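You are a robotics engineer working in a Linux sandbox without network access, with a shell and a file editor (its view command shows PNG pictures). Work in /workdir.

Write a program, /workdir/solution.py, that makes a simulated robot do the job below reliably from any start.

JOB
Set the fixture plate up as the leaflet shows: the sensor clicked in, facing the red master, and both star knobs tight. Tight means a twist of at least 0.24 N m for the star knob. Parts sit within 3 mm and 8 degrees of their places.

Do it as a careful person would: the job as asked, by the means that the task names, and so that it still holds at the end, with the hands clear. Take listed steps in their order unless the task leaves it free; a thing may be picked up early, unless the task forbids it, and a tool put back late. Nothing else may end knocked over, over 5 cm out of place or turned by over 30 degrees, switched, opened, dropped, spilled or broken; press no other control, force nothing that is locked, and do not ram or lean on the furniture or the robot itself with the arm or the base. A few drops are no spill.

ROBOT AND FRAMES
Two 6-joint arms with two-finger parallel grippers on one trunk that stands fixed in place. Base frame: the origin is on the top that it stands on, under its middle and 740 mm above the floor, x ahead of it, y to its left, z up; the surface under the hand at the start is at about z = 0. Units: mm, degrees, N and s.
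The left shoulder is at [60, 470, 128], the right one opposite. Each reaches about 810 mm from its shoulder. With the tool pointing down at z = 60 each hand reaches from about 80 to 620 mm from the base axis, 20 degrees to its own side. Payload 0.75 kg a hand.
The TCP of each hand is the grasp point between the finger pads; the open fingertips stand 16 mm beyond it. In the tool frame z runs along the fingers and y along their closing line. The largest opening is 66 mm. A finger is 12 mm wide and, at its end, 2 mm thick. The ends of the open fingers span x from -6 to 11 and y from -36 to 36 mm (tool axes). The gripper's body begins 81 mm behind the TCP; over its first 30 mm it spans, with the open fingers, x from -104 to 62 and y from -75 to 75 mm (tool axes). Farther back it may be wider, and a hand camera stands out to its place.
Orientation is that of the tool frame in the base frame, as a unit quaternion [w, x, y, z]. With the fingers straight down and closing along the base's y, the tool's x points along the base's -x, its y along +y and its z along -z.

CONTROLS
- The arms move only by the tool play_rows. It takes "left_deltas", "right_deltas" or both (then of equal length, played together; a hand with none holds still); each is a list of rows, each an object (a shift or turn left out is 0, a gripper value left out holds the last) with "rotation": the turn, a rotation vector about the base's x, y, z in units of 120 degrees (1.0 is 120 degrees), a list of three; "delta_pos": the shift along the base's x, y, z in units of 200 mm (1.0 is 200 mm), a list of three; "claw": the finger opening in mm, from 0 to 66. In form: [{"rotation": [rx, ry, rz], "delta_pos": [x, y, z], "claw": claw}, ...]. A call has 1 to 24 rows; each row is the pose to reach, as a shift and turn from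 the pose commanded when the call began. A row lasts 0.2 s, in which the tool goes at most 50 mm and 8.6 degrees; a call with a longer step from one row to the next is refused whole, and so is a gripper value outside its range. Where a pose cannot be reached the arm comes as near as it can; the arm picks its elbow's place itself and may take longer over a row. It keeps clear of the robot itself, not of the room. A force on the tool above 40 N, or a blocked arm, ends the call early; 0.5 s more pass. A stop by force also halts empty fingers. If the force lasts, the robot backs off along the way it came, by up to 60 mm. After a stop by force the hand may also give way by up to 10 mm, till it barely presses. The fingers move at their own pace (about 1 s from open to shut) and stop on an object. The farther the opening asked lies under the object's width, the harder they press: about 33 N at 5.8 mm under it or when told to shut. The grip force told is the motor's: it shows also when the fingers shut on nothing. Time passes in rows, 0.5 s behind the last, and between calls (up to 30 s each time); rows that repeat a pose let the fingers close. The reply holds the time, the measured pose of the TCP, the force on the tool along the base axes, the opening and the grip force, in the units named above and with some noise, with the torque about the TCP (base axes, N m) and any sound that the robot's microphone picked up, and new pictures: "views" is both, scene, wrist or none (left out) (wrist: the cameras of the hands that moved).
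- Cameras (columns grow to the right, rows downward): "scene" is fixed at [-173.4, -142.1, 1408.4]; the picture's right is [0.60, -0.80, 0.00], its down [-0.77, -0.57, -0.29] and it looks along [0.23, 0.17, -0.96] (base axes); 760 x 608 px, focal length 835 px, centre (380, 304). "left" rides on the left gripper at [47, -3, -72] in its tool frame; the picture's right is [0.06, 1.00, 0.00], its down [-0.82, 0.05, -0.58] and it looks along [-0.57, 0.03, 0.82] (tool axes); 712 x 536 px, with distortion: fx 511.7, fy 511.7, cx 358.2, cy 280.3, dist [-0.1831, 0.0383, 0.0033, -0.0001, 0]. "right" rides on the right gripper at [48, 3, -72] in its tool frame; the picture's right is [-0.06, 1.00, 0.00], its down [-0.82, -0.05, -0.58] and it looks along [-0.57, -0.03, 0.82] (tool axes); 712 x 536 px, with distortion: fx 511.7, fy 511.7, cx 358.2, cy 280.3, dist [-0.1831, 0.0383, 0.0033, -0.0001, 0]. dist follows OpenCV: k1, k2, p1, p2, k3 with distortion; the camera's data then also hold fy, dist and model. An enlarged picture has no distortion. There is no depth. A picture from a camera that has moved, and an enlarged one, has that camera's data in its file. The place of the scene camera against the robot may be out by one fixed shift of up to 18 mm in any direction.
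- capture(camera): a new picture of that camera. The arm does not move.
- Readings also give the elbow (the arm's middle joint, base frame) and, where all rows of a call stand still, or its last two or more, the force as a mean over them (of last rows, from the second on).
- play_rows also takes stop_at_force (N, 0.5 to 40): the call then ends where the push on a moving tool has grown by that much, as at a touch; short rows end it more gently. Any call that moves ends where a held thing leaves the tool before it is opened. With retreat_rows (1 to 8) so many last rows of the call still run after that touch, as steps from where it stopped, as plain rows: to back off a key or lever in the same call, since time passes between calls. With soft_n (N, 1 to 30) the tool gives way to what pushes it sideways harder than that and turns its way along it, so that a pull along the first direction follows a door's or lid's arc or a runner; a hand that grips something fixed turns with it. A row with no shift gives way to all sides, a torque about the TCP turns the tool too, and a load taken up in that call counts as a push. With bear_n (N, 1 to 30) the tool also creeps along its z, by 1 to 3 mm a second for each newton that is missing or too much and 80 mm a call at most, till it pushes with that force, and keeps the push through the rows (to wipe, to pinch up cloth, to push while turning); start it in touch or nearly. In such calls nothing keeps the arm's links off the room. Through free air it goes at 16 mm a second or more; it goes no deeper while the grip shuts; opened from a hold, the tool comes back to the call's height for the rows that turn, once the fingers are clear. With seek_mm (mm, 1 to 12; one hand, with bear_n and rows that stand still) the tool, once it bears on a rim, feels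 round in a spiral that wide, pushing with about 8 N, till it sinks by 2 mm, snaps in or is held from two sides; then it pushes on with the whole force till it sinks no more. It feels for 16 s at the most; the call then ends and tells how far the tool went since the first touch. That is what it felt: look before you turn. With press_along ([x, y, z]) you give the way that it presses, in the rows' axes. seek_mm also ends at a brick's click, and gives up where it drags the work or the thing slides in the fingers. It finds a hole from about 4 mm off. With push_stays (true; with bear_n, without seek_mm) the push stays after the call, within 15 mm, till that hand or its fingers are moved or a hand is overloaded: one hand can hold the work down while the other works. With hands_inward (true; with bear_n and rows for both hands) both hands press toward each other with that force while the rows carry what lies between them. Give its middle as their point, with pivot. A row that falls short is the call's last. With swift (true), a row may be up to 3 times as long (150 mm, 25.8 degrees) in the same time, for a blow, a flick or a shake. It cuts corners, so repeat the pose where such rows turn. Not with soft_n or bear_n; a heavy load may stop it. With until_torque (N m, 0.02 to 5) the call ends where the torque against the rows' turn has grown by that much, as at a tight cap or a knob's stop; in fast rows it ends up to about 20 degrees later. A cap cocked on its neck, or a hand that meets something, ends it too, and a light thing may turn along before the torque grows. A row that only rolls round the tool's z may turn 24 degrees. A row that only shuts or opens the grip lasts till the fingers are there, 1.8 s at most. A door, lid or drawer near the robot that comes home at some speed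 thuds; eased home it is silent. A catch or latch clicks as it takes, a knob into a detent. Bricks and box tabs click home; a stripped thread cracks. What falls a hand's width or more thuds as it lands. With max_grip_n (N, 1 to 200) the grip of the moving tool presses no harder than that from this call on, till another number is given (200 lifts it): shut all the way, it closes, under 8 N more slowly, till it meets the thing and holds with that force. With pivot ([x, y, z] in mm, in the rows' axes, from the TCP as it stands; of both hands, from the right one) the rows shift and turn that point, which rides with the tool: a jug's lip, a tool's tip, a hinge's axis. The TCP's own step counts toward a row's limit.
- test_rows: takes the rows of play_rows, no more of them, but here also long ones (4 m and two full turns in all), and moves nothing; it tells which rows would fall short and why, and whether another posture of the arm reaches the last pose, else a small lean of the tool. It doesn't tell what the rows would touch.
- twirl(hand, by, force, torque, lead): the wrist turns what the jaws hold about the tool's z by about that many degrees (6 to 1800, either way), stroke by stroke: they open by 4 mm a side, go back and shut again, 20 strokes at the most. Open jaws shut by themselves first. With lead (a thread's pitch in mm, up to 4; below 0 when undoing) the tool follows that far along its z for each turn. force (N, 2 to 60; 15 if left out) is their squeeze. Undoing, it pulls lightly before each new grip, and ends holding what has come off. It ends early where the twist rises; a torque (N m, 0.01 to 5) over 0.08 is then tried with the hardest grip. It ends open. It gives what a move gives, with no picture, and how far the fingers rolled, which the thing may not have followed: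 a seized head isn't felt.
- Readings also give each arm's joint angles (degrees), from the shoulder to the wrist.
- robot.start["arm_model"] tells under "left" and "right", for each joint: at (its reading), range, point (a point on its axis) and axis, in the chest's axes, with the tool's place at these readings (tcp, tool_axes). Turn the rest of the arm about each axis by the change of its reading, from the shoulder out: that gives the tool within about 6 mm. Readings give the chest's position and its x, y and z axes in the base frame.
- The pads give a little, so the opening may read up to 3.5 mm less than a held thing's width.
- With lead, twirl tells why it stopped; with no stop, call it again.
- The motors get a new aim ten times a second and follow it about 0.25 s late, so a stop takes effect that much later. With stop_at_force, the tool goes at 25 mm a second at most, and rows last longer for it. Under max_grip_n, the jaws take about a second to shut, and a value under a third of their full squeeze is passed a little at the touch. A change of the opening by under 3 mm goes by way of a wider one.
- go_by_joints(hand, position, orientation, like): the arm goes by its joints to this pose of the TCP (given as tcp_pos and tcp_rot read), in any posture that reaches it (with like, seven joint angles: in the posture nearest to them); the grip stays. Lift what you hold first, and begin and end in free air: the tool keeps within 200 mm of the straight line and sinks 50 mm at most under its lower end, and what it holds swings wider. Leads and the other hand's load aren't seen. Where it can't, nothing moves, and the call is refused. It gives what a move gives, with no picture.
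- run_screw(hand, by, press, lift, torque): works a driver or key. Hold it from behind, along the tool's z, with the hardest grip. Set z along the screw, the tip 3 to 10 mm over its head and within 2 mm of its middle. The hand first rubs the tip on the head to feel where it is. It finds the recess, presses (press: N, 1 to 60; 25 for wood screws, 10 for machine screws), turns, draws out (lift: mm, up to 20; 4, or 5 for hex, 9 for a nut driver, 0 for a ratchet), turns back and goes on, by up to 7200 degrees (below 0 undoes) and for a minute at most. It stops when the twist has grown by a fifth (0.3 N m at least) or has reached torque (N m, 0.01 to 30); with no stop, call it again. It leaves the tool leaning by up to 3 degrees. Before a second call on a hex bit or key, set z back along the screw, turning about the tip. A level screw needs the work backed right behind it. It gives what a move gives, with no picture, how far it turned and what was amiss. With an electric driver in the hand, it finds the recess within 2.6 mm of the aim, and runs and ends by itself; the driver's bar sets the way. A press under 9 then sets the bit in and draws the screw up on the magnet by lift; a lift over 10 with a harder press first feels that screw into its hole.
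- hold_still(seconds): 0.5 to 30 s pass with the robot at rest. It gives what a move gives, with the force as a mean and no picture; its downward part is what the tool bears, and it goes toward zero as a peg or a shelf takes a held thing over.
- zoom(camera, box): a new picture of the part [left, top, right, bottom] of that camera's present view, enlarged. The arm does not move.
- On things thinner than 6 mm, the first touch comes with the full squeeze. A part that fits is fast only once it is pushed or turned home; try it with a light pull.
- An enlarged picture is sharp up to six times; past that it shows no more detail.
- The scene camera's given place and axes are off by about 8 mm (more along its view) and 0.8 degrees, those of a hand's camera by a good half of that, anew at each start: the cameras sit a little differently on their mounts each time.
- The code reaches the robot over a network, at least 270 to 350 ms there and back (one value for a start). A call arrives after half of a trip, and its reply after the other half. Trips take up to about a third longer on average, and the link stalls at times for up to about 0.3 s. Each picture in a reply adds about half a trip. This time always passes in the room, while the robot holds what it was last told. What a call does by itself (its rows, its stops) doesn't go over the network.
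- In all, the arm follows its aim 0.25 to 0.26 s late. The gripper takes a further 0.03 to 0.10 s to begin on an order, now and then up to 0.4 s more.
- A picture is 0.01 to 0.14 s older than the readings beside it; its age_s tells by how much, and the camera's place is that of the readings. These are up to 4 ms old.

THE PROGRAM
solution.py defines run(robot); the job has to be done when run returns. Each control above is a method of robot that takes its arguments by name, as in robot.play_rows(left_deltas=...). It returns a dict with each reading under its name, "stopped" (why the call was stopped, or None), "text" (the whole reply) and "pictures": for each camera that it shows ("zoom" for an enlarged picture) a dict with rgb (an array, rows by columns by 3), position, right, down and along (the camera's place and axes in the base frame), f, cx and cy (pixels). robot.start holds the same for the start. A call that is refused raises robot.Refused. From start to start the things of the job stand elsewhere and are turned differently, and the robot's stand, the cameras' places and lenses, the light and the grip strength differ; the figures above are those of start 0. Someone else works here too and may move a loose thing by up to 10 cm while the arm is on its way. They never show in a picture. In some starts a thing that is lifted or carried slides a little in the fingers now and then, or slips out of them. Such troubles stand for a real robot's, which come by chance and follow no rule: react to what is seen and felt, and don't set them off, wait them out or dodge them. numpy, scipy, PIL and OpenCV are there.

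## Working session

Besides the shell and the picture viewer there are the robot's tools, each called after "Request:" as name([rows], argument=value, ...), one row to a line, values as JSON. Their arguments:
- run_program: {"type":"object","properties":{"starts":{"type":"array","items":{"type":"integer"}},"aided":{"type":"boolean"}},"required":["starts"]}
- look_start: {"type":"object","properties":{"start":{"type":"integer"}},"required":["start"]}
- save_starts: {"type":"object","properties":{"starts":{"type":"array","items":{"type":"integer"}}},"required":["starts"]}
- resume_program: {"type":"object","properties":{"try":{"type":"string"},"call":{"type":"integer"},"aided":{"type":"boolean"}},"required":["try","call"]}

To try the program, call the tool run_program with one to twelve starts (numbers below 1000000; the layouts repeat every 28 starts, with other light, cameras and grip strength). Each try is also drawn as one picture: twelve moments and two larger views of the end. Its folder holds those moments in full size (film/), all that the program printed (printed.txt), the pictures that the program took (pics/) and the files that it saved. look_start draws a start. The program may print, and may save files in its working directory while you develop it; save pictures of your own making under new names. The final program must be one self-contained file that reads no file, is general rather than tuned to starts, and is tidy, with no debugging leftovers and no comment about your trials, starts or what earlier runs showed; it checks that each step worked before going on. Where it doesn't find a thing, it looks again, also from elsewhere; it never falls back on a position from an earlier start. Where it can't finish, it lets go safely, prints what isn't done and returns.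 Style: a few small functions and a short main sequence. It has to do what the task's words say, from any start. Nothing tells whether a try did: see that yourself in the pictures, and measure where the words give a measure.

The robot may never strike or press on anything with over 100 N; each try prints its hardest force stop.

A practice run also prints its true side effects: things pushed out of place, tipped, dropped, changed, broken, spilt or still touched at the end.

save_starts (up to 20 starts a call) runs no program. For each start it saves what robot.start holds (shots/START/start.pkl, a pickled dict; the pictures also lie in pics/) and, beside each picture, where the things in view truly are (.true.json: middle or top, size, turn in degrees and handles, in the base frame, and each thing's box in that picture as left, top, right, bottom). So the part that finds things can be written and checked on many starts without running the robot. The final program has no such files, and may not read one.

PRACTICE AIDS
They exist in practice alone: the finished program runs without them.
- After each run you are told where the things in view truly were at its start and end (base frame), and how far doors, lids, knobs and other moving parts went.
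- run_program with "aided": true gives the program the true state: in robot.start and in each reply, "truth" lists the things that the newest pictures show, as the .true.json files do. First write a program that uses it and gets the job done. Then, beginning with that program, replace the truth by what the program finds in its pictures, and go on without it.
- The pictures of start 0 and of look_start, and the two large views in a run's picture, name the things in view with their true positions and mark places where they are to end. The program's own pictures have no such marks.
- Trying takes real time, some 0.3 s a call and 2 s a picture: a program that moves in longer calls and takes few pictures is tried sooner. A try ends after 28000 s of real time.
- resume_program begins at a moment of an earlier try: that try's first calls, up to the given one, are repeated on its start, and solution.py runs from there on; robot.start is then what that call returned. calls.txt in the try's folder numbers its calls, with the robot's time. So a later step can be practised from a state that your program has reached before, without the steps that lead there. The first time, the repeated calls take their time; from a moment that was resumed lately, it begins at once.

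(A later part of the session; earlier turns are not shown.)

```bash
cd /workdir && sed -n 1001,1500p solution.py
```

```text
def table_cells(room):
    """Points all over the part of the table that the arms can reach."""
    cells = np.mgrid[-40:620:30, -630:631:30, 10:11].reshape(3, -1).T.astype(float)
    keep = np.min([norm(cells - arm.shoulder) for arm in room.arms], 0) < 640
    for shape, at in room.robot_parts:
        keep &= np.min([solid.distance(apply(inverse(at), cells)) for solid in shape.solids], 0) > 0
    return cells[keep]


def coverage(room, view, cameras, cells):
    """Which cells each of these camera poses would show well, judging by a view from the same camera."""
    local = apply(inverse(cameras), cells)
    pixels = view.centre + view.f * local[..., :2] / np.maximum(local[..., 2:], 1)
    way = cameras[:, None, :3, 3] - cells
    good = (norm(way) < 480) & (unit(way)[..., 2] > 0.68)
    for margin in ((30, 0), (-30, 0), (0, 30), (0, -30)):
        good &= view.shows(pixels + margin)
    for row, camera in zip(good, cameras):
        for shape, at in room.robot_parts:
            if row.any():
                row[row] = ~shape.hides(apply(inverse(at), cells[row]), apply(inverse(at), camera[:3, 3]))
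    return good


def survey(room, views, cells, looks):
    """Takes more pictures until each cell shows in so many of the views."""
    shown = sum(coverage(room, view, view.pose[None], cells)[0] for view in views)
    wanted = np.maximum(np.full(len(cells), looks) - shown, 0)
    arms = sorted(room.arms, key=lambda arm: arm is not room.working)
    options = []
    for arm in arms:
        tools = room.viewpoints(arm, cells, (300, 420), 2000, 35)
        options += zip(itertools.repeat(arm), tools, coverage(room, arm.open_view, tools @ arm.mount, cells))
    chosen = []
    while options and len(chosen) < 30:
        arm, tool, shown = options.pop(int(np.argmax([option[2] @ wanted ** 2 for option in options])))
        if shown @ wanted ** 2 < 8:
            break
        chosen.append((arm, tool))
        wanted = np.maximum(wanted - shown, 0)
    return [room.look_from(arm, tool) for arm in arms
            for tool in travel_order(arm, [tool for owner, tool in chosen if owner is arm] or np.zeros((0, 4, 4)))]


# ---------------------------------------------------------------- colours

COLOURS = ("unknown", "wood", "brass", "orange", "red", "green", "blue", "dark", "light")
BRIGHT = ("brass", "green", "blue")


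def chroma(rgb):
    """Red and blue against green, as logarithms."""
    logs = np.log(rgb + np.float32(8))
    return logs[..., ::2] - logs[..., 1:2]


def wood_chroma(views, cells):
    """The table's colour as these views have it."""
    samples = []
    for view in views:
        pixels = view.project(cells)
        samples.append(chroma(pick(view.rgb, pixels[view.shows(pixels)])))
    return np.median(np.vstack(samples), 0)


def colour_map(view):
    """For each pixel, its colour as an index into COLOURS."""
    rgb = cv2.GaussianBlur(view.rgb, (3, 3), 0.7)
    red, blue = np.moveaxis(chroma(rgb) - view.arm.wood, -1, 0)
    wood = (np.hypot(red, blue) < 0.08) & (view.blind == 0)
    level = np.median(rgb[..., 1][wood]) if wood.mean() > 0.02 else 130
    grey = blue - red > 0.23
    tests = {"unknown": view.blind > 0,
             "green": (red < -0.45) & (blue < 0.3),
             "blue": blue > 0.5,
             "red": (red > 0.17) & (blue > 0.03),
             "orange": (red > 0.24) & (red > -0.5 * blue),
             "brass": (blue < -0.15) | (blue < 0.03) & (red + blue < -0.17),
             "dark": grey & (rgb[..., 1] < 0.7 * level) | (rgb[..., 1] < 0.25 * level),
             "light": grey}
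    return np.select(list(tests.values()), [COLOURS.index(name) for name in tests], 1).astype(np.uint8)


# ---------------------------------------------------------------- finding things

CLEAR, FAIR, DOUBTFUL = 0.56, 0.47, 0.35  # merits of a fit


def grid(low, high, z, step):
    """A level grid of points; rows go along y and columns along x."""
    x, y = np.meshgrid(np.arange(low[0], high[0] + step / 2, step), np.arange(low[1], high[1] + step / 2, step))
    return np.stack([x, y, np.full_like(x, z)], -1)


def cast(shape, where, eye, z, step):
    """The shadow that the shape casts from eye onto the level z: a mask, and the grid index of its corner."""
    shadows = []
    for solid in shape.solids:
        rays = apply(where, solid.corners) - eye
        shadows.append((eye[:2] + rays[:, :2] * (z - eye[2]) / rays[:, 2:]) / step)
    low = np.floor(np.vstack(shadows).min(0)).astype(int)
    mask = np.zeros((np.ceil(np.vstack(shadows).max(0)).astype(int) - low + 1)[::-1], np.float32)
    for shadow in shadows:
        cv2.fillConvexPoly(mask, cv2.convexHull(((shadow - low) * 8).round().astype(np.int32)), 1, shift=3)
    return mask, low


class Search:
    """Looks for things in some views. What is known already is left out of them."""

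    def __init__(self, views, known):
        self.views, self.known = views, []
        self.maps = [view.colours.copy() for view in views]
        for shape, at in known:
            self.leave_out(shape, at)

    def leave_out(self, shape, at):
        self.known.append((shape, at))
        own = next((kind.colours for kind in KINDS_BY_CLARITY if kind.shape is shape), " ".join(COLOURS))
        self.blank(shape, at, own)

    def blank(self, shape, at, own=""):
        """Blanks a thing's outline, except where the bright colour of another thing shows in it."""
        table = np.uint8([i if name in BRIGHT and name not in own else 0 for i, name in enumerate(COLOURS)])
        for view, colours in zip(self.views, self.maps):
            inside = cv2.dilate(view.outline(shape, at), np.ones((7, 7))) > 0
            colours[inside] = table[colours[inside]]

    def see_through_plate(self, plate):
        """Counts the plate's top as background, like the table, where it looks smooth. Leaves out the rest of it."""
        self.blank(PLATE_FITTINGS, plate)
        for view, colours in zip(self.views, self.maps):
            top, level = view.outline(PLATE_FACE, plate), cv2.GaussianBlur(view.rgb[..., 1], (3, 3), 0.7)
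            rough = cv2.morphologyEx(level, cv2.MORPH_GRADIENT, np.ones((3, 3))) > 0.08 * level + 4
            rough = rough & (colours > 0) & cv2.erode(top, np.ones((9, 9)))
            smooth = top > cv2.morphologyEx(rough, cv2.MORPH_CLOSE, np.ones((9, 9)))
            colours[smooth & (colours == COLOURS.index("light"))] = COLOURS.index("wood")
            colours[(view.outline(PLATE, plate) > top) & (colours >= COLOURS.index("blue"))] = 0

    def colours_at(self, points):
        return np.array([pick(colours, view.project(points)) for view, colours in zip(self.views, self.maps)])

    def spots(self, kind, low, high, floor):
        """Places where most views have the kind's main colour; those that stand out most come first."""
        colour, shares = COLOURS.index(kind.colours.split()[0]), []
        heights = floor + np.array([8, 20, 44] if kind is POST else [8, 20])
        for z in heights:
            points = grid(low, high, z, 3.0)
            seen = self.colours_at(points)
            shares.append((seen == colour).sum(0) / ((seen > 0).sum(0) + 0.3))
        share = np.max(shares, 0)
        share = cv2.GaussianBlur(share, (0, 0), 1.2) - 0.7 * cv2.GaussianBlur(share, (0, 0), kind.shape.radius / 2)
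        while share.max() > 0.22:
            at = np.unravel_index(share.argmax(), share.shape)
            spot = np.r_[points[at][:2], heights[np.array(shares)[:, at[0], at[1]].argmax()]]
            share[norm(points - points[at]) < 16] = 0
            if (self.colours_at(spot + ring(3, sides=6)) == colour).any():
                yield spot

    def best_views(self, spot, count=5):
        """The indices of the nearest views that show the spot and what lies round it."""
        shown = (self.colours_at(spot + ring(12, sides=8)) > 0).mean(1)
        order = np.argsort([norm(view.pose[:3, 3] - spot) / (0.2 + share) for view, share in zip(self.views, shown)])
        return [i for i in order if shown[i] > 0.3 and unit(self.views[i].pose[:3, 3] - spot)[2] > 0.4][:count]

    def guesses(self, kind, spot, chosen, floor):
        """Poses round the spot in which the kind's outline covers the most of its colours, the best first."""
        step = 1.5 if kind.shape.radius < 50 else 3.0
        reach, half = int(0.8 * kind.shape.radius / step), int((2 * kind.shape.radius + 90) / step)
        corner = np.round(spot[:2] / step).astype(int) - half
        points = grid(corner * step, (corner + 2 * half) * step, floor + 12, step)
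        main, *others = kind.colours.split()
        worth = np.float32([1 if name == main else 0.3 if name in others else -1 for name in COLOURS])
        worth[:2] = 0, -0.15 if kind is POST else -1
        maps = [worth[pick(self.maps[i], self.views[i].project(points))] for i in chosen]
        out = []
        for rest in kind.rests:
            for yaw in np.arange(0, 360 / (kind.turns if abs(rest[2, 2]) > 0.99 else 1), 7.5 if step > 2 else 15):
                where, total = shift(*(corner + half) * step, floor) @ turn("z", yaw) @ rest, 0
                for i, image in zip(chosen, maps):
                    mask, low = cast(kind.shape, where, self.views[i].pose[:3, 3], floor + 12, step)
                    size = np.array(mask.shape[::-1])
                    window = cv2.getRectSubPix(image, size + 2 * reach, low - corner + (size - 1) / 2)
                    total += cv2.matchTemplate(window, mask, cv2.TM_CCORR)
                _, merit, _, at = cv2.minMaxLoc(total)
                out.append((merit * step ** 2 / len(maps), shift(*(np.array(at) - reach) * step) @ where))
        return sorted(out, key=lambda guess: -guess[0])

    def merit(self, kind, fit):
        """A fit's score, with a little more if its outline accounts for all that stands out round it."""
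        own, counts = [COLOURS.index(name) for name in kind.colours.split()], np.array([0, 30])
        for i in self.best_views(apply(fit.pose, kind.shape.middle)):
            outline = self.views[i].outline(kind.shape, fit.pose)
            inside, about = (self.maps[i][cv2.dilate(outline, np.ones((size, size))) > 0] for size in (5, 25))
            counts += np.isin(inside, own).sum(), (about > 1).sum()
        return fit.score + 0.3 * (counts[0] / counts[1] - 0.85)

    def find(self, kind, spot, floor):
        """The kind's best fit round the spot, or None."""
        chosen = self.best_views(spot)
        guesses = self.guesses(kind, spot, chosen[:3], floor) if chosen else []
        views, starts = [self.views[i] for i in chosen], []
        near = [(shape, at) for shape, at in self.known if norm(apply(at, shape.middle) - spot) < shape.radius + 120]
        for merit, where in guesses:
            if merit > max(30, 0.7 * guesses[0][0]) and all(mismatch(kind, where, other)[1] > 35 for other in starts):
                starts.append(where)

        def best_fit(poses, spread):
            return max((fit_edges(kind.shape, where, views, spread, (8, 6, 4, 3, 2, 1.5), blockers=near, slack=0.5)
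                        for where in poses), key=lambda fit: likeness(kind, fit, views))

        if not starts:
            return None
        resting = best_fit(starts[:6], [3, 3, 1.5, 1, 1, 10])
        resting = best_fit([resting.pose, *look_alikes(kind, resting.pose)], [3, 3, 0.5, 0.5, 0.5, 10])
        if not 0.17 < resting.score < 0.7:
            return resting
        leans = [tipped(kind, resting.pose, spin) for spin in (0 * X, *ring(14, sides=4))]
        if floor:  # among the things on the plate, it may lean more steeply
            leans += [tipped(kind, where, spin) for where in starts[:6] for spin in ring(30, sides=4)]
        leaning = best_fit(leans, [4, 4, 4, 12, 12, 10])
        leaning = best_fit([leaning.pose, *look_alikes(kind, leaning.pose)], [4, 4, 4, 12, 12, 10])
        return leaning if leaning.score > resting.score + 0.06 else resting


def tipped(kind, where, spin):
    """The pose turned about the part's middle, and raised a little."""
    return moved(where @ shift(*kind.shape.middle), (2 + norm(spin) / 8) * UP, spin) @ shift(*-kind.shape.middle)


def look_alikes(kind, where):
    """Poses that a first fit may have been taken in by: the twin, and for a long thing, shifts along it."""
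    slides = [shift(way * kind.shape.radius / 8) for way in (1, -1) if kind in (RACK, STRAP)]
    return [where @ change for change in slides + [kind.twin] if change is not None]


def likeness(kind, fit, views):
    """A fit's score, with a little more for standing upright and for the right colour at the kind's plain points."""
    votes = []
    for view in views if kind.plain else ():
        points = np.array(kind.plain, float)
        points = points[~kind.shape.hides(points, apply(inverse(fit.pose), view.pose[:3, 3]))]
        colours = pick(view.colours, view.project(apply(fit.pose, points)))
        votes += [1 if colour == COLOURS.index(kind.colours.split()[0]) else -1 for colour in colours if colour]
    return fit.score + 0.04 * (lean(fit.pose) < 20) + 0.15 * sum(votes) / (len(votes) + 1)


def mismatch(kind, where, other):
    """How far two poses of a part are apart, in mm and degrees, allowing for its symmetry."""
    traces = np.trace((where @ kind.symmetries)[:, :3, :3] @ other[:3, :3].T, axis1=1, axis2=2)
    return (norm(apply(where, kind.shape.middle) - apply(other, kind.shape.middle)),
            np.degrees(np.arccos(np.clip((traces.max() - 1) / 2, -1, 1))))


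def find_leaflet(search):
    """The stand's pose, from the line where it meets the wood."""
    points = grid((380, -620), (640, 620), 0, 2.0)
    seen = search.colours_at(points)
    solid = np.float32(np.clip(((seen > 1).sum(0) - 4 * (seen == 1).sum(0)) / ((seen > 0).sum(0) + 0.3), -1, 1))
    pattern, best = np.full((230, 40), -1, np.float32), (0, None)
    pattern[10:-10, 15:] = 1
    for yaw in np.arange(-20, 20.1, 1):
        spin = cv2.getRotationMatrix2D((65, 310), yaw, 1)
        match = cv2.matchTemplate(cv2.warpAffine(solid, spin, solid.shape[::-1]), pattern, cv2.TM_CCORR)
        _, merit, _, at = cv2.minMaxLoc(match)
        if merit > best[0]:
            at = cv2.invertAffineTransform(spin) @ [at[0] + 14.5, at[1] + 114.5, 1]
            best = merit, shift(*(points[0, 0, :2] + 2 * at)) @ turn("z", yaw)
    return best[1] if best[0] > 0.4 * pattern.size else None


def is_vacant(room, kind, where):
    """Whether a part can be here, with its middle clear of the other things. A pin sinks into a bushing by half."""
    point = apply(where, kind.shape.middle)
    space = min(solid.distance(apply(inverse(at), point)) for shape, at in room.obstacles() if shape is not LEAFLET
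                for solid in shape.solids if solid not in PLATE_FITTINGS.solids)
    return (space > (-3 if kind is PIN else 2)
            and all(part.pose is None or norm(part.middle - point) > 10 for part in room.parts))


def adopt(room, search, kind, fit, least):
    """Takes a fit for the place of a missing part, if it has at least that merit."""
    part = next((part for part in room.missing() if part.kind is kind), None)
    if part and is_vacant(room, kind, fit.pose) and search.merit(kind, fit) > least:
        part.pose, part.lost_at = kind.settled(fit.pose), None
        search.leave_out(kind.shape, part.pose)


def find_parts(room, search, low, high, floor, least):
    """Looks between two corners for the parts whose place is not known. Clear fits go before doubtful ones."""
    fits = []
    for kind in KINDS_BY_CLARITY:
        spots = itertools.islice(search.spots(kind, low, high, floor), 25)
        while any(part.kind is kind for part in room.missing()):
            fit = next(filter(None, (search.find(kind, spot, floor) for spot in spots)), None)
            if not fit:
                break
            adopt(room, search, kind, fit, CLEAR)
            fits.append((kind, fit))
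    for kind, fit in sorted(fits, key=lambda found: -search.merit(*found)) if room.missing() else ():
        adopt(room, search, kind, fit, least)


def settlings(kind, where):
    """Poses that a part may have in a place that it was put in: deeper or less deep, and a knob turned."""
    return [raised(where, height) @ turn("z", yaw) for height in (0, 5, -5)
            for yaw in (range(0, 60, 15) if kind is KNOB else [0])]


def find_where_lost(room, views):
    """Looks whether missing parts are after all where they were last known to be, or have fallen into a seat there."""
    for part in room.missing():
        if part.lost_at is not None:
            seats = [room.plate @ seat for step in STEPS for kind, seat in open_seats(room, step) if kind is part.kind]
            places = [place for place in [part.lost_at, *seats] if norm(place[:2, 3] - part.lost_at[:2, 3]) < 30]
            fit = max((fit_edges(part.kind.shape, start, views, [2, 2, 3, 2, 2, 6], slack=0.5,
                                 blockers=room.near(start))
                       for place in places for start in settlings(part.kind, place)), key=lambda fit: fit.score)
            if fit.score > 0.45:
                part.pose, part.lost_at = part.kind.settled(fit.pose), None


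def identify(room, views, cells, least):
    """Looks in the views for the missing parts: where they were, on the table, and then on the plate."""
    find_where_lost(room, views)
    find_parts(room, Search(views, room.obstacles()), cells.min(0)[:2] - 15, cells.max(0)[:2] + 15, 0, least)
    if room.missing():
        search = Search(views, [(shape, at) for shape, at in room.obstacles() if shape is not PLATE])
        search.see_through_plate(room.plate)
        corners = apply(room.plate, PLATE.corners)[:, :2]
        for floor in (PLATE_TOP, PLATE_TOP + 12, PLATE_TOP + 32):
            find_parts(room, search, corners.min(0), corners.max(0), floor, least)


def find_missing(room):
    """Looks for the missing parts from new viewpoints: round their last places first, then all over the table."""
    table, views = table_cells(room), []
    for reach, looks, least in ((130, 2, CLEAR), (130, 4, FAIR), (np.inf, 2, FAIR), (np.inf, 4, DOUBTFUL)):
        near = np.full(len(table), reach == np.inf)
        for part in room.missing():
            if part.lost_at is not None:
                near |= norm(table[:, :2] - part.lost_at[:2, 3]) < reach
        if room.missing() and near.any():
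            views += survey(room, views, table[near], looks)
            if views:
                identify(room, views, table[near], least)


def get_bearings(room):
    """Calibrates the arms on the plate, and finds the leaflet and all parts."""
    views, cells = calibrate(room), table_cells(room)
    views += survey(room, views, cells, 2)
    for arm in room.arms:
        arm.wood = wood_chroma([view for view in views if view.arm is arm], cells)
    leaflet = find_leaflet(Search(views, room.robot_parts + [(PLATE, room.plate)]))
    room.fixed = [(PLATE, room.plate)] + ([] if leaflet is None else [(LEAFLET, leaflet)])
    identify(room, views, cells, FAIR)
    if room.missing():
        identify(room, views + survey(room, views, cells, 4), cells, DOUBTFUL)


# ---------------------------------------------------------------- planning moves

STAND_OFF = 55  # how far short of its grip the hand stops to look
SPARE = 9  # how much wider than a part the fingers open beside it
STOP_COST = 6  # for putting a part down to grip it anew
SIDE_LEANS = shift(z=12) @ turn("x", [0, 8, -8, 15, -15]) @ shift(z=-12)  # of the tool, about its fingertips


@dataclass
class Move:
    """An arm takes a part from start to end, with its tool at hold in the part's frame.

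    The tool comes to the part at way_in; from a lean to one side, the fingers turn the part as they shut."""
    cost: float
    arm: Arm
    part: Part
    start: np.ndarray
    end: np.ndarray
    hold: np.ndarray
    way_in: np.ndarray
    width: float
    final: bool


@functools.lru_cache(maxsize=None)
def holds(kind):
    """The tool's possible poses in the part's frame, the part's width between the fingers, and a cost for each."""
    rows, pad = [], 0 if kind is KNOB else PAD_MIDDLE
    for (middle, closing, width, cost), side in itertools.product(kind.grips, (1, -1) if kind.turns % 2 else (1,)):
        across = side * np.array(closing)
        along = X if abs(across[2]) > 0.5 else -Z
        frame = shift(*middle)
        frame[:3, :3] = np.array([np.cross(across, along), across, along]).T
        rows += [(frame @ turn("y", angle) @ shift(-pad, 0, -depth), width, cost + (depth / 9) ** 2)
                 for angle in np.arange(0, 360, 7.5) for depth in (2, 5, 8, 11, 13)]
    poses, widths, costs = map(np.array, zip(*rows))
    clear = gap(GRIPPER_BODY, poses, kind.shape, np.eye(4), 6) > 5
    for width in set(widths):
        own = widths == width
        clear[own] &= gap(fingers(width + 6), poses[own], kind.shape, np.eye(4), 1) > 0.8
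    return poses[clear], widths[clear], costs[clear]


def posture_costs(arm, tools):
    """How awkward each of these poses is for the arm and its camera; infinite where it cannot work there."""
    room = np.min([joint_room(arm.rough_joints(poses)) + extra for poses, extra in (
        (tools, 0), (tools @ shift(z=-STAND_OFF), 2), (raised(tools, 40), 2))], 0)
    forearm = arm.reach(tools)
    share = np.clip(forearm @ -arm.shoulder[:2] / norm(forearm) ** 2, 0, 1)
    from_trunk = norm(arm.shoulder[:2] + share[:, None] * forearm)
    slant = 180 - lean(tools @ arm.mount)
    costs = ((180 - lean(tools)) / 25) ** 2 + (np.maximum(slant - 35, 0) / 25) ** 2 + np.maximum(14 - room, 0) / 4
    return np.where((room > 3) & (from_trunk > 85) & (norm(forearm) > LEAST_REACH), costs, np.inf)


def tip_heights(tools, openings):
    """How far the lowest corner of the fingertips is over the table."""
    tips = fingers(0).corners[fingers(0).corners[:, 2] > 0]
    return (tools[:, 2, :3] @ tips.T).min(1) + tools[:, 2, 3] - openings / 2 * np.abs(tools[:, 2, 1])


def failure_costs(room, tools):
    """What it adds to a pose of the hand that things have gone wrong at poses like it."""
    costs = np.zeros(len(tools))
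    for failed in room.failures:
        alike = np.einsum("tij,ij->t", tools[:, :3, :3], failed[:3, :3]) > 1 + 2 * np.cos(np.radians(30))
        costs += 1.5 * (alike & (norm(tools[:, :3, 3] - failed[:3, 3]) < 90))
    return costs


def grip_costs(room, kind, wheres):
    """For each arm, pose of the part and hold: how hard it is to have the hand there, if nothing is in the way."""
    poses, _, hold_costs = holds(kind)
    up = np.einsum("wi,hij->whj", wheres[:, 2], poses)
    where, hold = np.nonzero((up[..., 2] < -0.6) & (np.abs(up[..., 1]) < 0.3))
    tools = wheres[where] @ poses[hold]
    over_table = tip_heights(tools, 36)
    common = np.where(over_table > 0.5, np.maximum(3 - over_table, 0), np.inf) + 30 * np.abs(tools[:, 2, 1])
    common += failure_costs(room, tools)
    costs = np.full((len(room.arms), *up.shape[:2]), np.inf)
    costs[:, where, hold] = [common + hold_costs[hold] / 2 + posture_costs(arm, tools) for arm in room.arms]
    return costs


def crowding_costs(room, part, tools, widths):
    """What the things round these poses of the hand add to their costs. A hand that lifts needs room to stray."""
    space, lifted = np.zeros((2, len(tools)))
    for width in set(widths):
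        own = tools[widths == width]
        space[widths == width] = np.min([room.hand_space(own @ shift(z=-back), width + spare, [part], 4)
                                         for back, spare in ((0, 0), (0, SPARE), (STAND_OFF, SPARE))], 0)
        lifted[widths == width] = room.hand_space(own @ shift(z=-9), width + SPARE, [part], 9)
    return np.where(space > 0.3, (4 - space) ** 2 / 3 + (9 - lifted) ** 2 / 20, np.inf)


def lean_costs(room, part, tools, widths):
    """The crowding costs of these grips on a part, for each lean to the side. A lean is a last resort."""
    costs = np.full((len(SIDE_LEANS), len(tools)), np.inf)
    costs[0] = crowding_costs(room, part, tools, widths)
    for i, side_lean in enumerate(SIDE_LEANS[1:], 1):
        leaning = tools @ side_lean
        tried = (costs[0] > 3) & (tip_heights(leaning, widths + SPARE) > 0.5)
        costs[i, tried] = crowding_costs(room, part, leaning[tried], widths[tried]) + 2 + lean(side_lean) / 8
    return costs


def is_barred(room, arm, tool, width):
    """Whether a pose of the hand is too near to the robot's own body."""
    if min(gap(shape, tool[None], *other, 60)[0] for shape in (GRIPPER_BODY, fingers(width))
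           for other in room.robot_parts) >= 60:
        return False
    room.make_way(arm)
    return not arm.may_go_to(tool @ shift(z=2), width + SPARE)


def free_spots(room, part):
    """Clear places on the table where the part can be put down: two for both arms, and one near each."""
    cells = grid((70, -330), (470, 330), 0, 10).reshape(-1, 3)
    space = np.full(len(cells), 100.0)
    for shape, at in room.obstacles([part]):
        for solid, z in itertools.product(shape.solids, (3, 18, 40)):
            space = np.minimum(space, solid.distance(apply(inverse(at), cells + z * UP)))
    space -= part.kind.shape.radius
    reach = np.array([norm(cells[:, :2] - arm.shoulder[:2]) for arm in room.arms])
    spots = []
    for distance in (reach.max(0), reach.max(0), *np.abs(reach - 380) + 380):
        merit = np.where(space > 8, np.minimum(space, 35) - 0.25 * np.maximum(distance - 450, 0), -np.inf)
        if np.isfinite(merit.max()):
            spots.append(cells[merit.argmax()])
            space[norm(cells - spots[-1]) < 60] = 0
    return spots


def rests_at(kind, spots):
    return [shift(*spot) @ turn("z", yaw) @ rest for spot in spots for rest in kind.rests
            for yaw in np.arange(0, 360 / (kind.turns if abs(rest[2, 2]) > 0.99 else 1), 22.5)]


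def cheapest(costs, at_ends, between):
```

```bash
cd /workdir && sed -n 1501,2040p solution.py
```

```text
    """The cost of getting from each pose to an end, with three stops at most. costs is by arm, pose and hold."""
    to_go = at_ends
    for _ in range(3):
        onward = (costs + (costs + to_go[:, None]).min(1, keepdims=True)).min((0, 2))
        to_go = np.where(between, onward + STOP_COST, at_ends)
    return to_go[:, None]


def plan_move(room, parts, goals, stops=()):
    """The first move on the best way that brings one of these like parts to one of the goals, or None.

    The hand's room is checked only for those grips that lie on the best ways so far."""
    kind, (poses, widths, _) = parts[0].kind, holds(parts[0].kind)
    wheres = np.array([*(part.pose for part in parts), *goals, *stops])[:, None] @ kind.symmetries
    role = np.repeat(["start", "goal", "stop"], [len(parts), len(goals), len(stops)])
    table = grip_costs(room, kind, wheres.reshape(-1, 4, 4)).reshape(2, *wheres.shape[:2], -1)
    if kind is KNOB:  # it is screwed on from straight above, held by its flats
        table[:, role == "goal"] += np.where((poses[:, 2, 2] < -0.999) & (widths == widths[0]), 0, np.inf)
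    unchecked = np.ones(table.shape[1:], bool)
    is_ruled_out = functools.lru_cache(None)(lambda grip: is_barred(
        room, room.arms[grip[0]], wheres[grip[1:3]] @ poses[grip[3]], widths[grip[3]]))
    while True:
        costs = table.min(2)
        so_far, to_go = (cheapest(costs, np.where(role == end, 0, np.inf), role == "stop") for end in ("start", "goal"))
        onward, hither = ((costs + way).min(1, keepdims=True) for way in (to_go, so_far))
        rest = np.minimum(so_far + onward, to_go + hither)
        through = np.where(unchecked, (table + rest[:, :, None]).min(0), np.inf)
        total = costs[:, :len(parts), None] + (costs + to_go)[:, None]
        if not np.isfinite(total.min()):
            return None
        if through.min() > total.min() + 1e-6:
            hand, start, end, hold = np.unravel_index(total.argmin(), total.shape)
            grips = [(hand, start, hold), (hand, end, hold)]
            if role[end] == "stop":
                next_hand, next_hold = divmod((costs[:, end] + onward[:, 0]).argmin(), len(poses))
                grips.append((next_hand, end, next_hold))
            grips = [(a, w, table[a, w, :, h].argmin(), h) for a, w, h in grips]
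            barred = next(filter(is_ruled_out, grips), None)
            if not barred:
                begin, finish = (wheres[grip[1:3]] for grip in grips[:2])
                way_in = SIDE_LEANS[lean_costs(room, parts[start], begin @ poses[[hold]], widths[[hold]]).argmin()]
                return Move(total.min(), room.arms[hand], parts[start], begin, finish, poses[hold],
                            poses[hold] @ way_in, widths[hold], role[end] == "goal")
            table[barred] = np.inf
            continue
        best = np.argpartition(through.ravel(), 60)[:60]
        where, symmetry, hold = np.unravel_index(best[unchecked.ravel()[best]], unchecked.shape)
        owners = np.where(where < len(parts), where, -1)
        for owner in set(owners):
            w, s, h = (index[owners == owner] for index in (where, symmetry, hold))
            grips = wheres[w, s] @ poses[h], widths[h]
            table[:, w, s, h] += (lean_costs(room, parts[owner], *grips).min(0) if owner >= 0 else
                                  crowding_costs(room, parts[0] if len(parts) == 1 else None, *grips))
        unchecked[where, symmetry, hold] = False


def plan_drag(room, part):
    """A move that drags a part toward open table with the shut fingertips on its top, or None."""
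    shape, shares = part.kind.shape, np.linspace(0.2, 1, 5)
    way = max(room.random.permutation(ring(40)),
              key=lambda way: room.space(shape, shift(*np.outer(way, shares)) @ part.pose, [part], 50).sum())
    top = shift(*apply(part.pose, part.kind.grips[0][0])[:2], apply(part.pose, shape.corners)[:, 2].max() + 4)
    leans = (turn("x", [0, 15, -15])[:, None] @ turn("y", [0, 20, -20])).reshape(-1, 1, 4, 4)
    tools = (top @ turn("z", np.arange(0, 360, 15)) @ leans @ TOOL_DOWN @ shift(-PAD_MIDDLE, 0, -16)).reshape(-1, 4, 4)
    costs = sum([posture_costs(arm, at) for arm in room.arms] + crowding_costs(room, part, at, np.full(len(at), 4))
                for at in (tools, shift(*way) @ tools)) + failure_costs(room, tools)
    for hand, i in zip(*np.unravel_index(costs.argsort(None)[:40], costs.shape)):
        if np.isfinite(costs[hand, i]) and not is_barred(room, room.arms[hand], tools[i], 4):
            hold = inverse(part.pose) @ tools[i]
            return Move(costs[hand, i], room.arms[hand], part, part.pose, moved(part.pose, way), hold, hold, 0, False)
    return None


def cheapest_move(moves):
    return min(filter(None, moves), key=lambda move: move.cost, default=None)


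def best_move(room, parts, goals):
    """The best move that brings one of the parts to one of the goals, or to a stop on the way; else None."""
    moves = [plan_move(room, parts, goals)]
    if not moves[0] or moves[0].cost > STOP_COST + 3:
        moves += [plan_move(room, [part], goals, rests_at(part.kind, free_spots(room, part))) for part in parts]
    return cheapest_move(moves)


# ---------------------------------------------------------------- measuring from close by

CLOSE_UP = (20, 12, 8, 5, 3, 2, 2)  # pixels within which edges are sought, round by round
SURE = 0.37  # the score from which a fit is believed


def fit_close(shape, start, strays, view, spread, **options):
    """Fits a shape in a close view, and from the stray poses as well unless that is clearly right."""
    fits = [fit_edges(shape, start, [view], spread, CLOSE_UP, **options)]
    if fits[0].score < 0.6:
        fits += [fit_edges(shape, stray, [view], spread, CLOSE_UP[1:], **options) for stray in strays]
    return max(fits, key=lambda fit: fit.score - min(norm(np.array(difference(fit.pose, start))).sum() / 130, 0.13))


def sight(room, move):
    """Measures the part that is to be taken. It has to lie about as the move was planned for."""
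    part, kind, view = move.part, move.part.kind, move.arm.look()
    spread = [3, 3, 3, 6, 6, 6] if kind.rest_like(part.pose) is None else [3, 3, 1, 1, 1, 4]
    near = room.near(part.pose, [part])
    fit = fit_close(kind.shape, part.pose, [moved(part.pose, by) for by in ring(6, sides=6)], view, spread,
                    blockers=near)
    for where in look_alikes(kind, fit.pose):
        other = fit_edges(kind.shape, where, [view], spread, CLOSE_UP, blockers=near)
        if likeness(kind, other, [view]) > likeness(kind, fit, [view]) + 0.03:
            fit = other
    if fit.score < SURE:
        part.lose()
        raise Trouble(f"the {kind.name} is not seen where it was")
    part.pose = fit.pose
    if np.greater(mismatch(kind, fit.pose, move.start), (9, 10)).any():
        part.pose = kind.settled(fit.pose)
        raise Trouble(f"the {kind.name} lies otherwise than it seemed")


def measure_load(arm, view):
    """Measures how the part sits between the fingers; it may have slid there, or swung about their tips."""
    load, tool = arm.load, arm.tool
    slides = [shift(x, y, 0.7 * x) for x, y in itertools.product((-1.2, 0, 1.2), (-1, 0, 1))]
    slides += [shift(x, 0, z) for x, z in itertools.product((-4, 0, 4), (0, 4, 8))]
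    swings = [shift(z=z) @ turn("y", swing) @ shift(z=-z) for z in (4, 8, 12, 16) for swing in range(-55, 60, 10)]
    fit = fit_close(load.part.kind.shape, tool @ load.in_hand, tool @ np.array(slides + swings) @ load.in_hand, view,
                    [2, 0.5, 1.5, 0.7, 3, 0.7], axes=tool[:3, :3])
    if fit.score < SURE - 0.07:
        raise Trouble(f"the {load.part.kind.name} does not sit in the fingers as it was taken")
    load.in_hand = inverse(tool) @ fit.pose


@functools.lru_cache(maxsize=2)
def assembly(seated):
    """The plate with these parts on it, as one shape."""
    solids = [Solid(apply(part.seat, solid.corners)) for part in seated for solid in part.kind.shape.solids]
    marks = [apply(part.seat, mark) for part in seated for mark in part.kind.shape.marks]
    return Shape(PLATE.solids + solids, PLATE.marks + marks, step=3)


def plate_in(room, view):
    """The plate's pose as this close view has it, which makes up for what is left of the arm's errors."""
    seated, arm = tuple(part for part in room.parts if part.seat is not None), view.arm
    hiding = [(shape, at) for shape, at in room.near(room.plate, seated) if shape is not PLATE]
    if arm.load:
        hiding.append((arm.load.part.kind.shape, arm.tool @ arm.load.in_hand))
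    fit = fit_close(assembly(seated), room.plate, [moved(room.plate, by) for by in ring(4, sides=4)], view,
                    [1.5, 1.5, 0.7, 0.2, 0.2, 0.3], blockers=hiding)
    return fit.pose if fit.score > 0.3 else room.plate


def is_in_place(kind, where, place):
    if kind is KNOB:
        place = place @ turn("z", heading(where) - heading(place))
    return np.less(mismatch(kind, where, place), (2.8, 6)).all()


def is_on_stud(knob, place):
    return norm(knob.pose[:2, 3] - place[:2, 3]) < 3 and lean(knob.pose) < 8 and knob.pose[2, 3] > place[2, 3] - 3


def check_seated(room, move):
    """Looks whether the part that was let go sits in its seat."""
    part, kind, view = move.part, move.part.kind, move.arm.look()
    place = plate_in(room, view) @ inverse(room.plate) @ move.end
    fit = fit_close(kind.shape, place, settlings(kind, raised(place, 5)), view, [1.5, 1.5, 3, 2, 2, 2],
                    blockers=room.near(move.end, [part]))
    if fit.score < SURE or not is_in_place(kind, fit.pose, place):
        part.lose()
        raise Trouble(f"the {kind.name} is not seen in its seat")


def check_step(room):
    """Looks over the plate. A part that no longer shows in its seat counts as missing."""
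    views = survey(room, [], apply(room.plate, grid((-60, -110), (70, 110), 15, 20).reshape(-1, 3)), 2)
    for part in room.parts:
        if part.seat is not None and not part.fast and views:
            fit = fit_edges(part.kind.shape, part.pose, views, [1, 1, 1, 1, 1, 1], (4, 3, 2, 1.5),
                            blockers=room.near(part.pose, [part]), slack=1.0)
            if fit.samples > 80 and fit.score < 0.25:
                part.lose()
                assembly.cache_clear()
                raise Trouble(f"a {part.kind.name} is no longer seen in its seat")


# ---------------------------------------------------------------- handling parts

DOWN = [0, 0, -1]
KNOB_TWIST = 0.4  # N m
STROKE_DROP = 1  # how far one roll of the wrist runs a knob down its thread
KNOB_OPENING = 44  # lets the fingers pass round its lobes
WRIST_END = 152


def creep(arm, goal, along=-UP, tolerance=0.7):
    """Brings the tool along a line to a goal nearby, in ever shorter steps, as the joints stick and slip."""
    for left in (24, 12, 6, 3, 1.5, 0, 0, 0, 0):
        by, spin = difference(goal, arm.tool)
        to_go = by @ along
        if left < 3 and -2 < to_go < 1 and norm(by - to_go * along) < tolerance and norm(spin) < 2:
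            return
        if not left or left < 0.7 * to_go:
            aim = moved(goal, -along * (left or np.clip(to_go, -2, 0)))
            if left < 3 and norm(spin) < 1.2:
                aim[:3, :3] = arm.tool[:3, :3]
            arm.play(arm.line(aim, 12))


def widest(room, part, tool, width):
    """How far the fingers open beside a part: well clear of it, if the things round it allow."""
    for opening in np.minimum(width + SPARE + np.array([12, 8, 4]), OPEN):
        if room.space(fingers(round(opening)), tool[None], [part], 4)[0] > 3.5:
            return opening
    return min(width + SPARE, OPEN)


def withdraw(arm, start, way):
    """Moves the tool straight out from start. Short first steps take up the joints' friction, which leads it astray."""
    for distance in (6, 6, 8, 12, 20):
        arm.play([moved(start, distance * unit(way))])
    arm.play(arm.line(moved(start, way), 15))


def back_off(arm, tool):
    """Draws the open fingers back along themselves, starting from the given pose."""
    withdraw(arm, tool, -STAND_OFF * tool[:3, 2])


def reach_for(room, move):
    """Brings the open fingers round the part. Gives the pose that the tool is meant to have there."""
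    arm, part = move.arm, move.part
    part.pose, tool = move.start, move.start @ move.way_in
    room.travel(arm, tool @ shift(z=-STAND_OFF), widest(room, part, tool, move.width))
    sight(room, move)
    arm.play(arm.line(part.pose @ move.way_in @ shift(z=-30)))
    sight(room, move)
    tool = part.pose @ move.way_in
    creep(arm, tool, tool[:3, 2])
    return tool


def take(room, move):
    """Picks the part up."""
    arm, part, tool = move.arm, move.part, reach_for(room, move)
    opening = arm.width
    arm.stay(6, 0)
    if not -3.5 < arm.width - move.width < 2:
        width = arm.width
        arm.stay(3, min(opening, OPEN))
        back_off(arm, tool)
        raise Trouble(f"the fingers shut to {width} mm on the {part.kind.name}")
    off = apply(inverse(arm.tool), tool[:3, 3]) * [1, 0, 1]
    arm.load, part.pose = Load(part, shift(*off) @ inverse(move.hold), arm.width), None
    withdraw(arm, arm.tool, 30 * UP)


def line_up(room, move):
    """Brings the load over its end and measures both. Gives the tool's pose with the load at its end."""
    arm, load, height = move.arm, move.arm.load, move.part.kind.entry * move.final + 14
    arm.play(arm.line(raised(move.end, height) @ inverse(load.in_hand)))
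    view = arm.look()
    measure_load(arm, view)
    slip = plate_in(room, view) @ inverse(room.plate) if move.final else np.eye(4)
    tool = move.end @ inverse(load.in_hand)
    if joint_room(arm.joints_for(tool)) < -1 or room.hand_space(tool[None], load.width)[0] < -2.5:
        raise Trouble(f"the {load.part.kind.name} has slid too far in the fingers")
    return slip @ tool


def let_go(room, arm, seated_at=None):
    tool, load, arm.load = arm.tool, arm.load, None
    load.part.pose = load.part.kind.settled(tool @ load.in_hand) if seated_at is None else seated_at
    arm.stay(3, widest(room, load.part, tool, load.width + 1))
    back_off(arm, tool)


def put_down(room, move):
    creep(move.arm, line_up(room, move))
    let_go(room, move.arm)


def press_home(arm, goal):
    """Presses the load into its seat, feeling for the way in if it bears on a rim. Tells whether it got there."""
    part = arm.load.part
    arm.stay(9, bear_n=4, press_along=DOWN)
    for force in (12, 20, 26):
        off = arm.tool[:3, 3] - goal[:3, 3]
        on_rim = off[2] > part.kind.entry - 3
        if norm(off[:2]) > (3 if on_rim else 5) or (on_rim and force > 12):
            break
        seek = {"seek_mm": 3} if on_rim or force == 20 else {}
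        arm.stay(4 if seek else 9, bear_n=force, press_along=DOWN, **seek)
        off = arm.tool[:3, 3] - goal[:3, 3]
        if part.fast or (part.kind is not SENSOR and off[2] < 3 and norm(off[:2]) < 5):
            return True
    return part.fast


def insert(room, move):
    """Sets the load in a little toward the shoulder, since a hand that presses slides away from there."""
    arm, part = move.arm, move.part
    inward = unit((arm.shoulder - move.end[:3, 3]) * [1, 1, 0])
    for _ in range(4):
        goal = line_up(room, move)
        creep(arm, moved(goal, (part.kind.entry + 1.5) * UP + 0.7 * inward), tolerance=0.6)
        if press_home(arm, goal):
            let_go(room, arm, move.end)
            if not part.fast:
                check_seated(room, move)
            return
        withdraw(arm, arm.tool, max(goal[2, 3] + part.kind.entry + 14 - arm.tool[2, 3], 20) * UP)
    raise Trouble(f"the {part.kind.name} does not go in")


def start_thread(room, move):
    """Sets the knob on its stud and turns it till a light pull no longer lifts it."""
    arm = move.arm
    for _ in range(3):
        goal = line_up(room, move)
        creep(arm, raised(goal, KNOB.entry + 1.5))
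        arm.stay(6, bear_n=4, press_along=DOWN)
        begin, axis = arm.joints[5], arm.read[:3, 2]
        if arm.roll(WRIST_END - begin, axis, bear_n=4, press_along=DOWN, until_torque=0.3)["stopped"]:
            arm.roll(begin - arm.joints[5], axis)
        height = arm.tool[2, 3]
        arm.stay(12, bear_n=4, press_along=UP.tolist())
        if arm.tool[2, 3] < height + 6:
            move.part.pose, arm.load = arm.tool @ arm.load.in_hand, None
            return
        arm.roll(begin - arm.joints[5], axis)
    raise Trouble("the star knob does not catch its thread")


def centre_on(arm, middle):
    upright = shift(*middle) @ turn("z", heading(arm.tool @ TOOL_DOWN)) @ TOOL_DOWN
    if np.greater(norm(np.array(difference(upright, arm.tool))), (3.5, 2.5)).any():
        creep(arm, upright, tolerance=3)


def wind_back(arm, middle, axis):
    """Opens the fingers round a knob, and rolls the wrist back by whole lobes."""
    arm.stay(1, KNOB_OPENING, max_grip_n=200)
    if arm.tool[2, 3] < middle[2] - 6:
        centre_on(arm, middle)
    arm.roll(-60 * ((arm.joints[5] + WRIST_END + 10) // 60), axis)
    centre_on(arm, middle)


def turn_knob(move, axis, grip, by, step, torque):
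    """Grips the knob and turns it. Tells whether it withstood that torque."""
    move.arm.stay(2, 0, max_grip_n=grip)
    if move.arm.width < move.width - 6:
        move.part.lose()
        raise Trouble("the fingers miss the star knob on its stud")
    return "torque" in (move.arm.roll(by, axis, step, until_torque=torque)["stopped"] or "")


def tighten(move):
    """Runs a knob down its stud with a light grip. It is tight once it withstands a hard twist twice in a row."""
    arm, knob, tool = move.arm, move.part, move.end @ move.hold
    middle, axis = np.r_[knob.pose[:2, 3], tool[2, 3] + 4], arm.readings_at([tool])[0, :3, 2]
    down, withstood = False, 0
    try:
        for _ in range(16):
            wind_back(arm, middle, axis)
            if down and turn_knob(move, axis, grip=200, by=58, step=2.5, torque=KNOB_TWIST):
                withstood = withstood + 1 if abs(arm.tool[2, 3] - middle[2]) < 6 else 0  # lower, the strap is met
                if withstood == 2:
                    knob.pose, knob.fast = move.end, True
                    return
            else:
                to_go, withstood = knob.pose[2, 3] - move.end[2, 3], 0
                knob.pose = raised(knob.pose, -min(to_go, STROKE_DROP))
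                met = turn_knob(move, axis, grip=12, by=WRIST_END - arm.joints[5], step=20, torque=0.2)
                down = met or to_go < STROKE_DROP
        raise Trouble("the star knob does not get tight")
    finally:
        arm.stay(2, KNOB_OPENING, max_grip_n=200)
        back_off(arm, arm.tool)


def carry_out(room, move):
    """Takes the part, and brings it to its seat or to its stop on the way."""
    arm, part = move.arm, move.part
    screwing = move.final and part.kind is KNOB
    if screwing and is_on_stud(part, move.end):
        reach_for(room, move)
    else:
        if screwing:
            ends = move.end @ turn("z", np.arange(0, 360, 5))
            move.end = ends[np.abs(arm.joints_for(ends @ move.hold)[:, 5] + WRIST_END - 4).argmin()]
        take(room, move)
        room.travel(arm, raised(move.end, part.kind.entry * move.final + 25) @ inverse(arm.load.in_hand))
        (start_thread if screwing else insert if move.final else put_down)(room, move)
    if screwing:
        tighten(move)
        check_seated(room, move)


def drag_clear(room, parts):
    """Drags one of these parts out of its tight spot, if a hand can. They all have to be looked for anew."""
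    move = cheapest_move(plan_drag(room, part) for part in parts)
    if move:
        arm, way = move.arm, move.end[:3, 3] - move.start[:3, 3]
        reach_for(room, move)
        arm.stay(3, 0)
        arm.stay(6, bear_n=4, press_along=DOWN)
        arm.play(arm.line(moved(arm.tool, way), 4), bear_n=4, press_along=DOWN)
        withdraw(arm, arm.tool, STAND_OFF * UP)
    for part in parts:
        part.lose()


def put_aside(room, arm):
    """Puts the load down on a free spot, in the rest that suits the way it is held."""
    part, hold = arm.load.part, inverse(arm.load.in_hand)
    ends = (np.array(rests_at(part.kind, free_spots(room, part)))[:, None] @ part.kind.symmetries).reshape(-1, 4, 4)
    tools = ends @ hold
    costs = posture_costs(arm, tools) + failure_costs(room, raised(tools, 30)) + 99 * (tip_heights(tools, 0) < -1)
    for tool in tools[costs.argsort()[:60]]:
        if room.hand_space(tool[None], arm.load.width + SPARE)[0] > 3 and not is_barred(room, arm, tool, 30):
            room.travel(arm, raised(tool, 30))
            creep(arm, raised(tool, 3))
            arm.stay(5, bear_n=2, press_along=DOWN)
            return let_go(room, arm)
    raise Trouble(f"there is no room to put the {part.kind.name} down")


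# ---------------------------------------------------------------- the job

MOST_TRIES = 30  # for one more part to get into its seat


def open_seats(room, step):
    return [(kind, seat) for kind, seat in step if not any(part.seat is seat for part in room.parts)]


def loose_parts(room, kind):
    return [part for part in room.parts if part.kind is kind and part.seat is None and part.pose is not None]


def make_room(room, parts):
    """A move that takes a loose neighbour away from one of these parts, or None."""
    others = [other for other in room.parts
              if other.seat is None and other.pose is not None and other.kind is not RACK and other not in parts]
    for distance, other in sorted(((min(norm(other.middle - part.middle) for part in parts), other)
                                   for other in others), key=lambda pair: pair[0]):
        if distance < 130:
            spots = [spot for spot in free_spots(room, other) if all(norm(spot - part.middle) > 130 for part in parts)]
            move = plan_move(room, [other], rests_at(other.kind, spots)) if spots else None
            if move:
                move.final = False
                return move
    return None


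def fill_a_seat(room, seats):
    """Brings a part to one of these seats, or a stage nearer to it."""
    kind = seats[0][0]
    seats = [seat for other, seat in seats if other is kind]
    if not loose_parts(room, kind):
        find_missing(room)
    parts = loose_parts(room, kind)
    if not parts:
        raise Impossible(f"a {kind.name} was not found")
    goals = [room.plate @ seat for seat in seats]
    for part, (seat, goal) in itertools.product(parts, zip(seats, goals)):
        if is_in_place(kind, part.pose, goal) and (part.fast or kind not in (SENSOR, KNOB)):
            part.pose, part.seat = goal, seat
            return
        if kind is KNOB and is_on_stud(part, goal):
            parts, goals = [part], [goal]
            break
    parts = [part for part in parts if part.middle[2] > PLATE_TOP] or parts  # on the plate, they are in the way
    move = best_move(room, parts, goals) or make_room(room, parts)
    if not move:
        drag_clear(room, parts)
        raise Trouble(f"no arm could bring a {kind.name} to its seat from where it was")
    carry_out(room, move)
    if move.final:
        seat = min(seats, key=lambda seat: mismatch(kind, room.plate @ seat, move.end)[0])
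        move.part.pose, move.part.seat = room.plate @ seat, seat


def recover(room):
    """Frees the hands after a trouble, and looks for what has gone missing."""
    for arm in room.arms:
        if arm.load:
            put_aside(room, arm)
    find_missing(room)


def set_up(room):
    """Takes the leaflet's steps in their order, and checks each before the next."""
    most_seated, tries, checked, troubled = 0, 0, 0, False
    while tries < MOST_TRIES:
        done = next((i for i, step in enumerate(STEPS) if open_seats(room, step)), len(STEPS))
        try:
            if troubled:
                recover(room)
                troubled = False
            elif done > checked:
                check_step(room)
                checked = done
            elif done < len(STEPS):
                checked = done
                fill_a_seat(room, open_seats(room, STEPS[done]))
            else:
                return
        except Trouble as trouble:
            print(f"Step {min(done + 1, len(STEPS))}: {trouble}.")
            room.failures += [arm.tool for arm in room.arms if arm is room.working]
            troubled = True
        seated = sum(part.seat is not None for part in room.parts)
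        most_seated, tries = max(seated, most_seated), 0 if seated > most_seated else tries + 1
    raise Impossible("too much has gone wrong")


def clear_hands(room):
    for arm in sorted(room.arms, key=lambda arm: arm is not room.working):
        try:
            if arm.load:
                put_aside(room, arm)
            room.park(arm)
        except Trouble as trouble:
            print(f"Clearing the hands: {trouble}.")


def run(robot):
    room = Room(robot)
    try:
        get_bearings(room)
        set_up(room)
    except (Trouble, Impossible) as reason:
        print(f"Stopped: {reason}.")
    clear_hands(room)
    left = [kind.name for step in STEPS for kind, _ in open_seats(room, step)]
    print("Not done: " + ", ".join(left) + "." if left else "The fixture is set up.")
```

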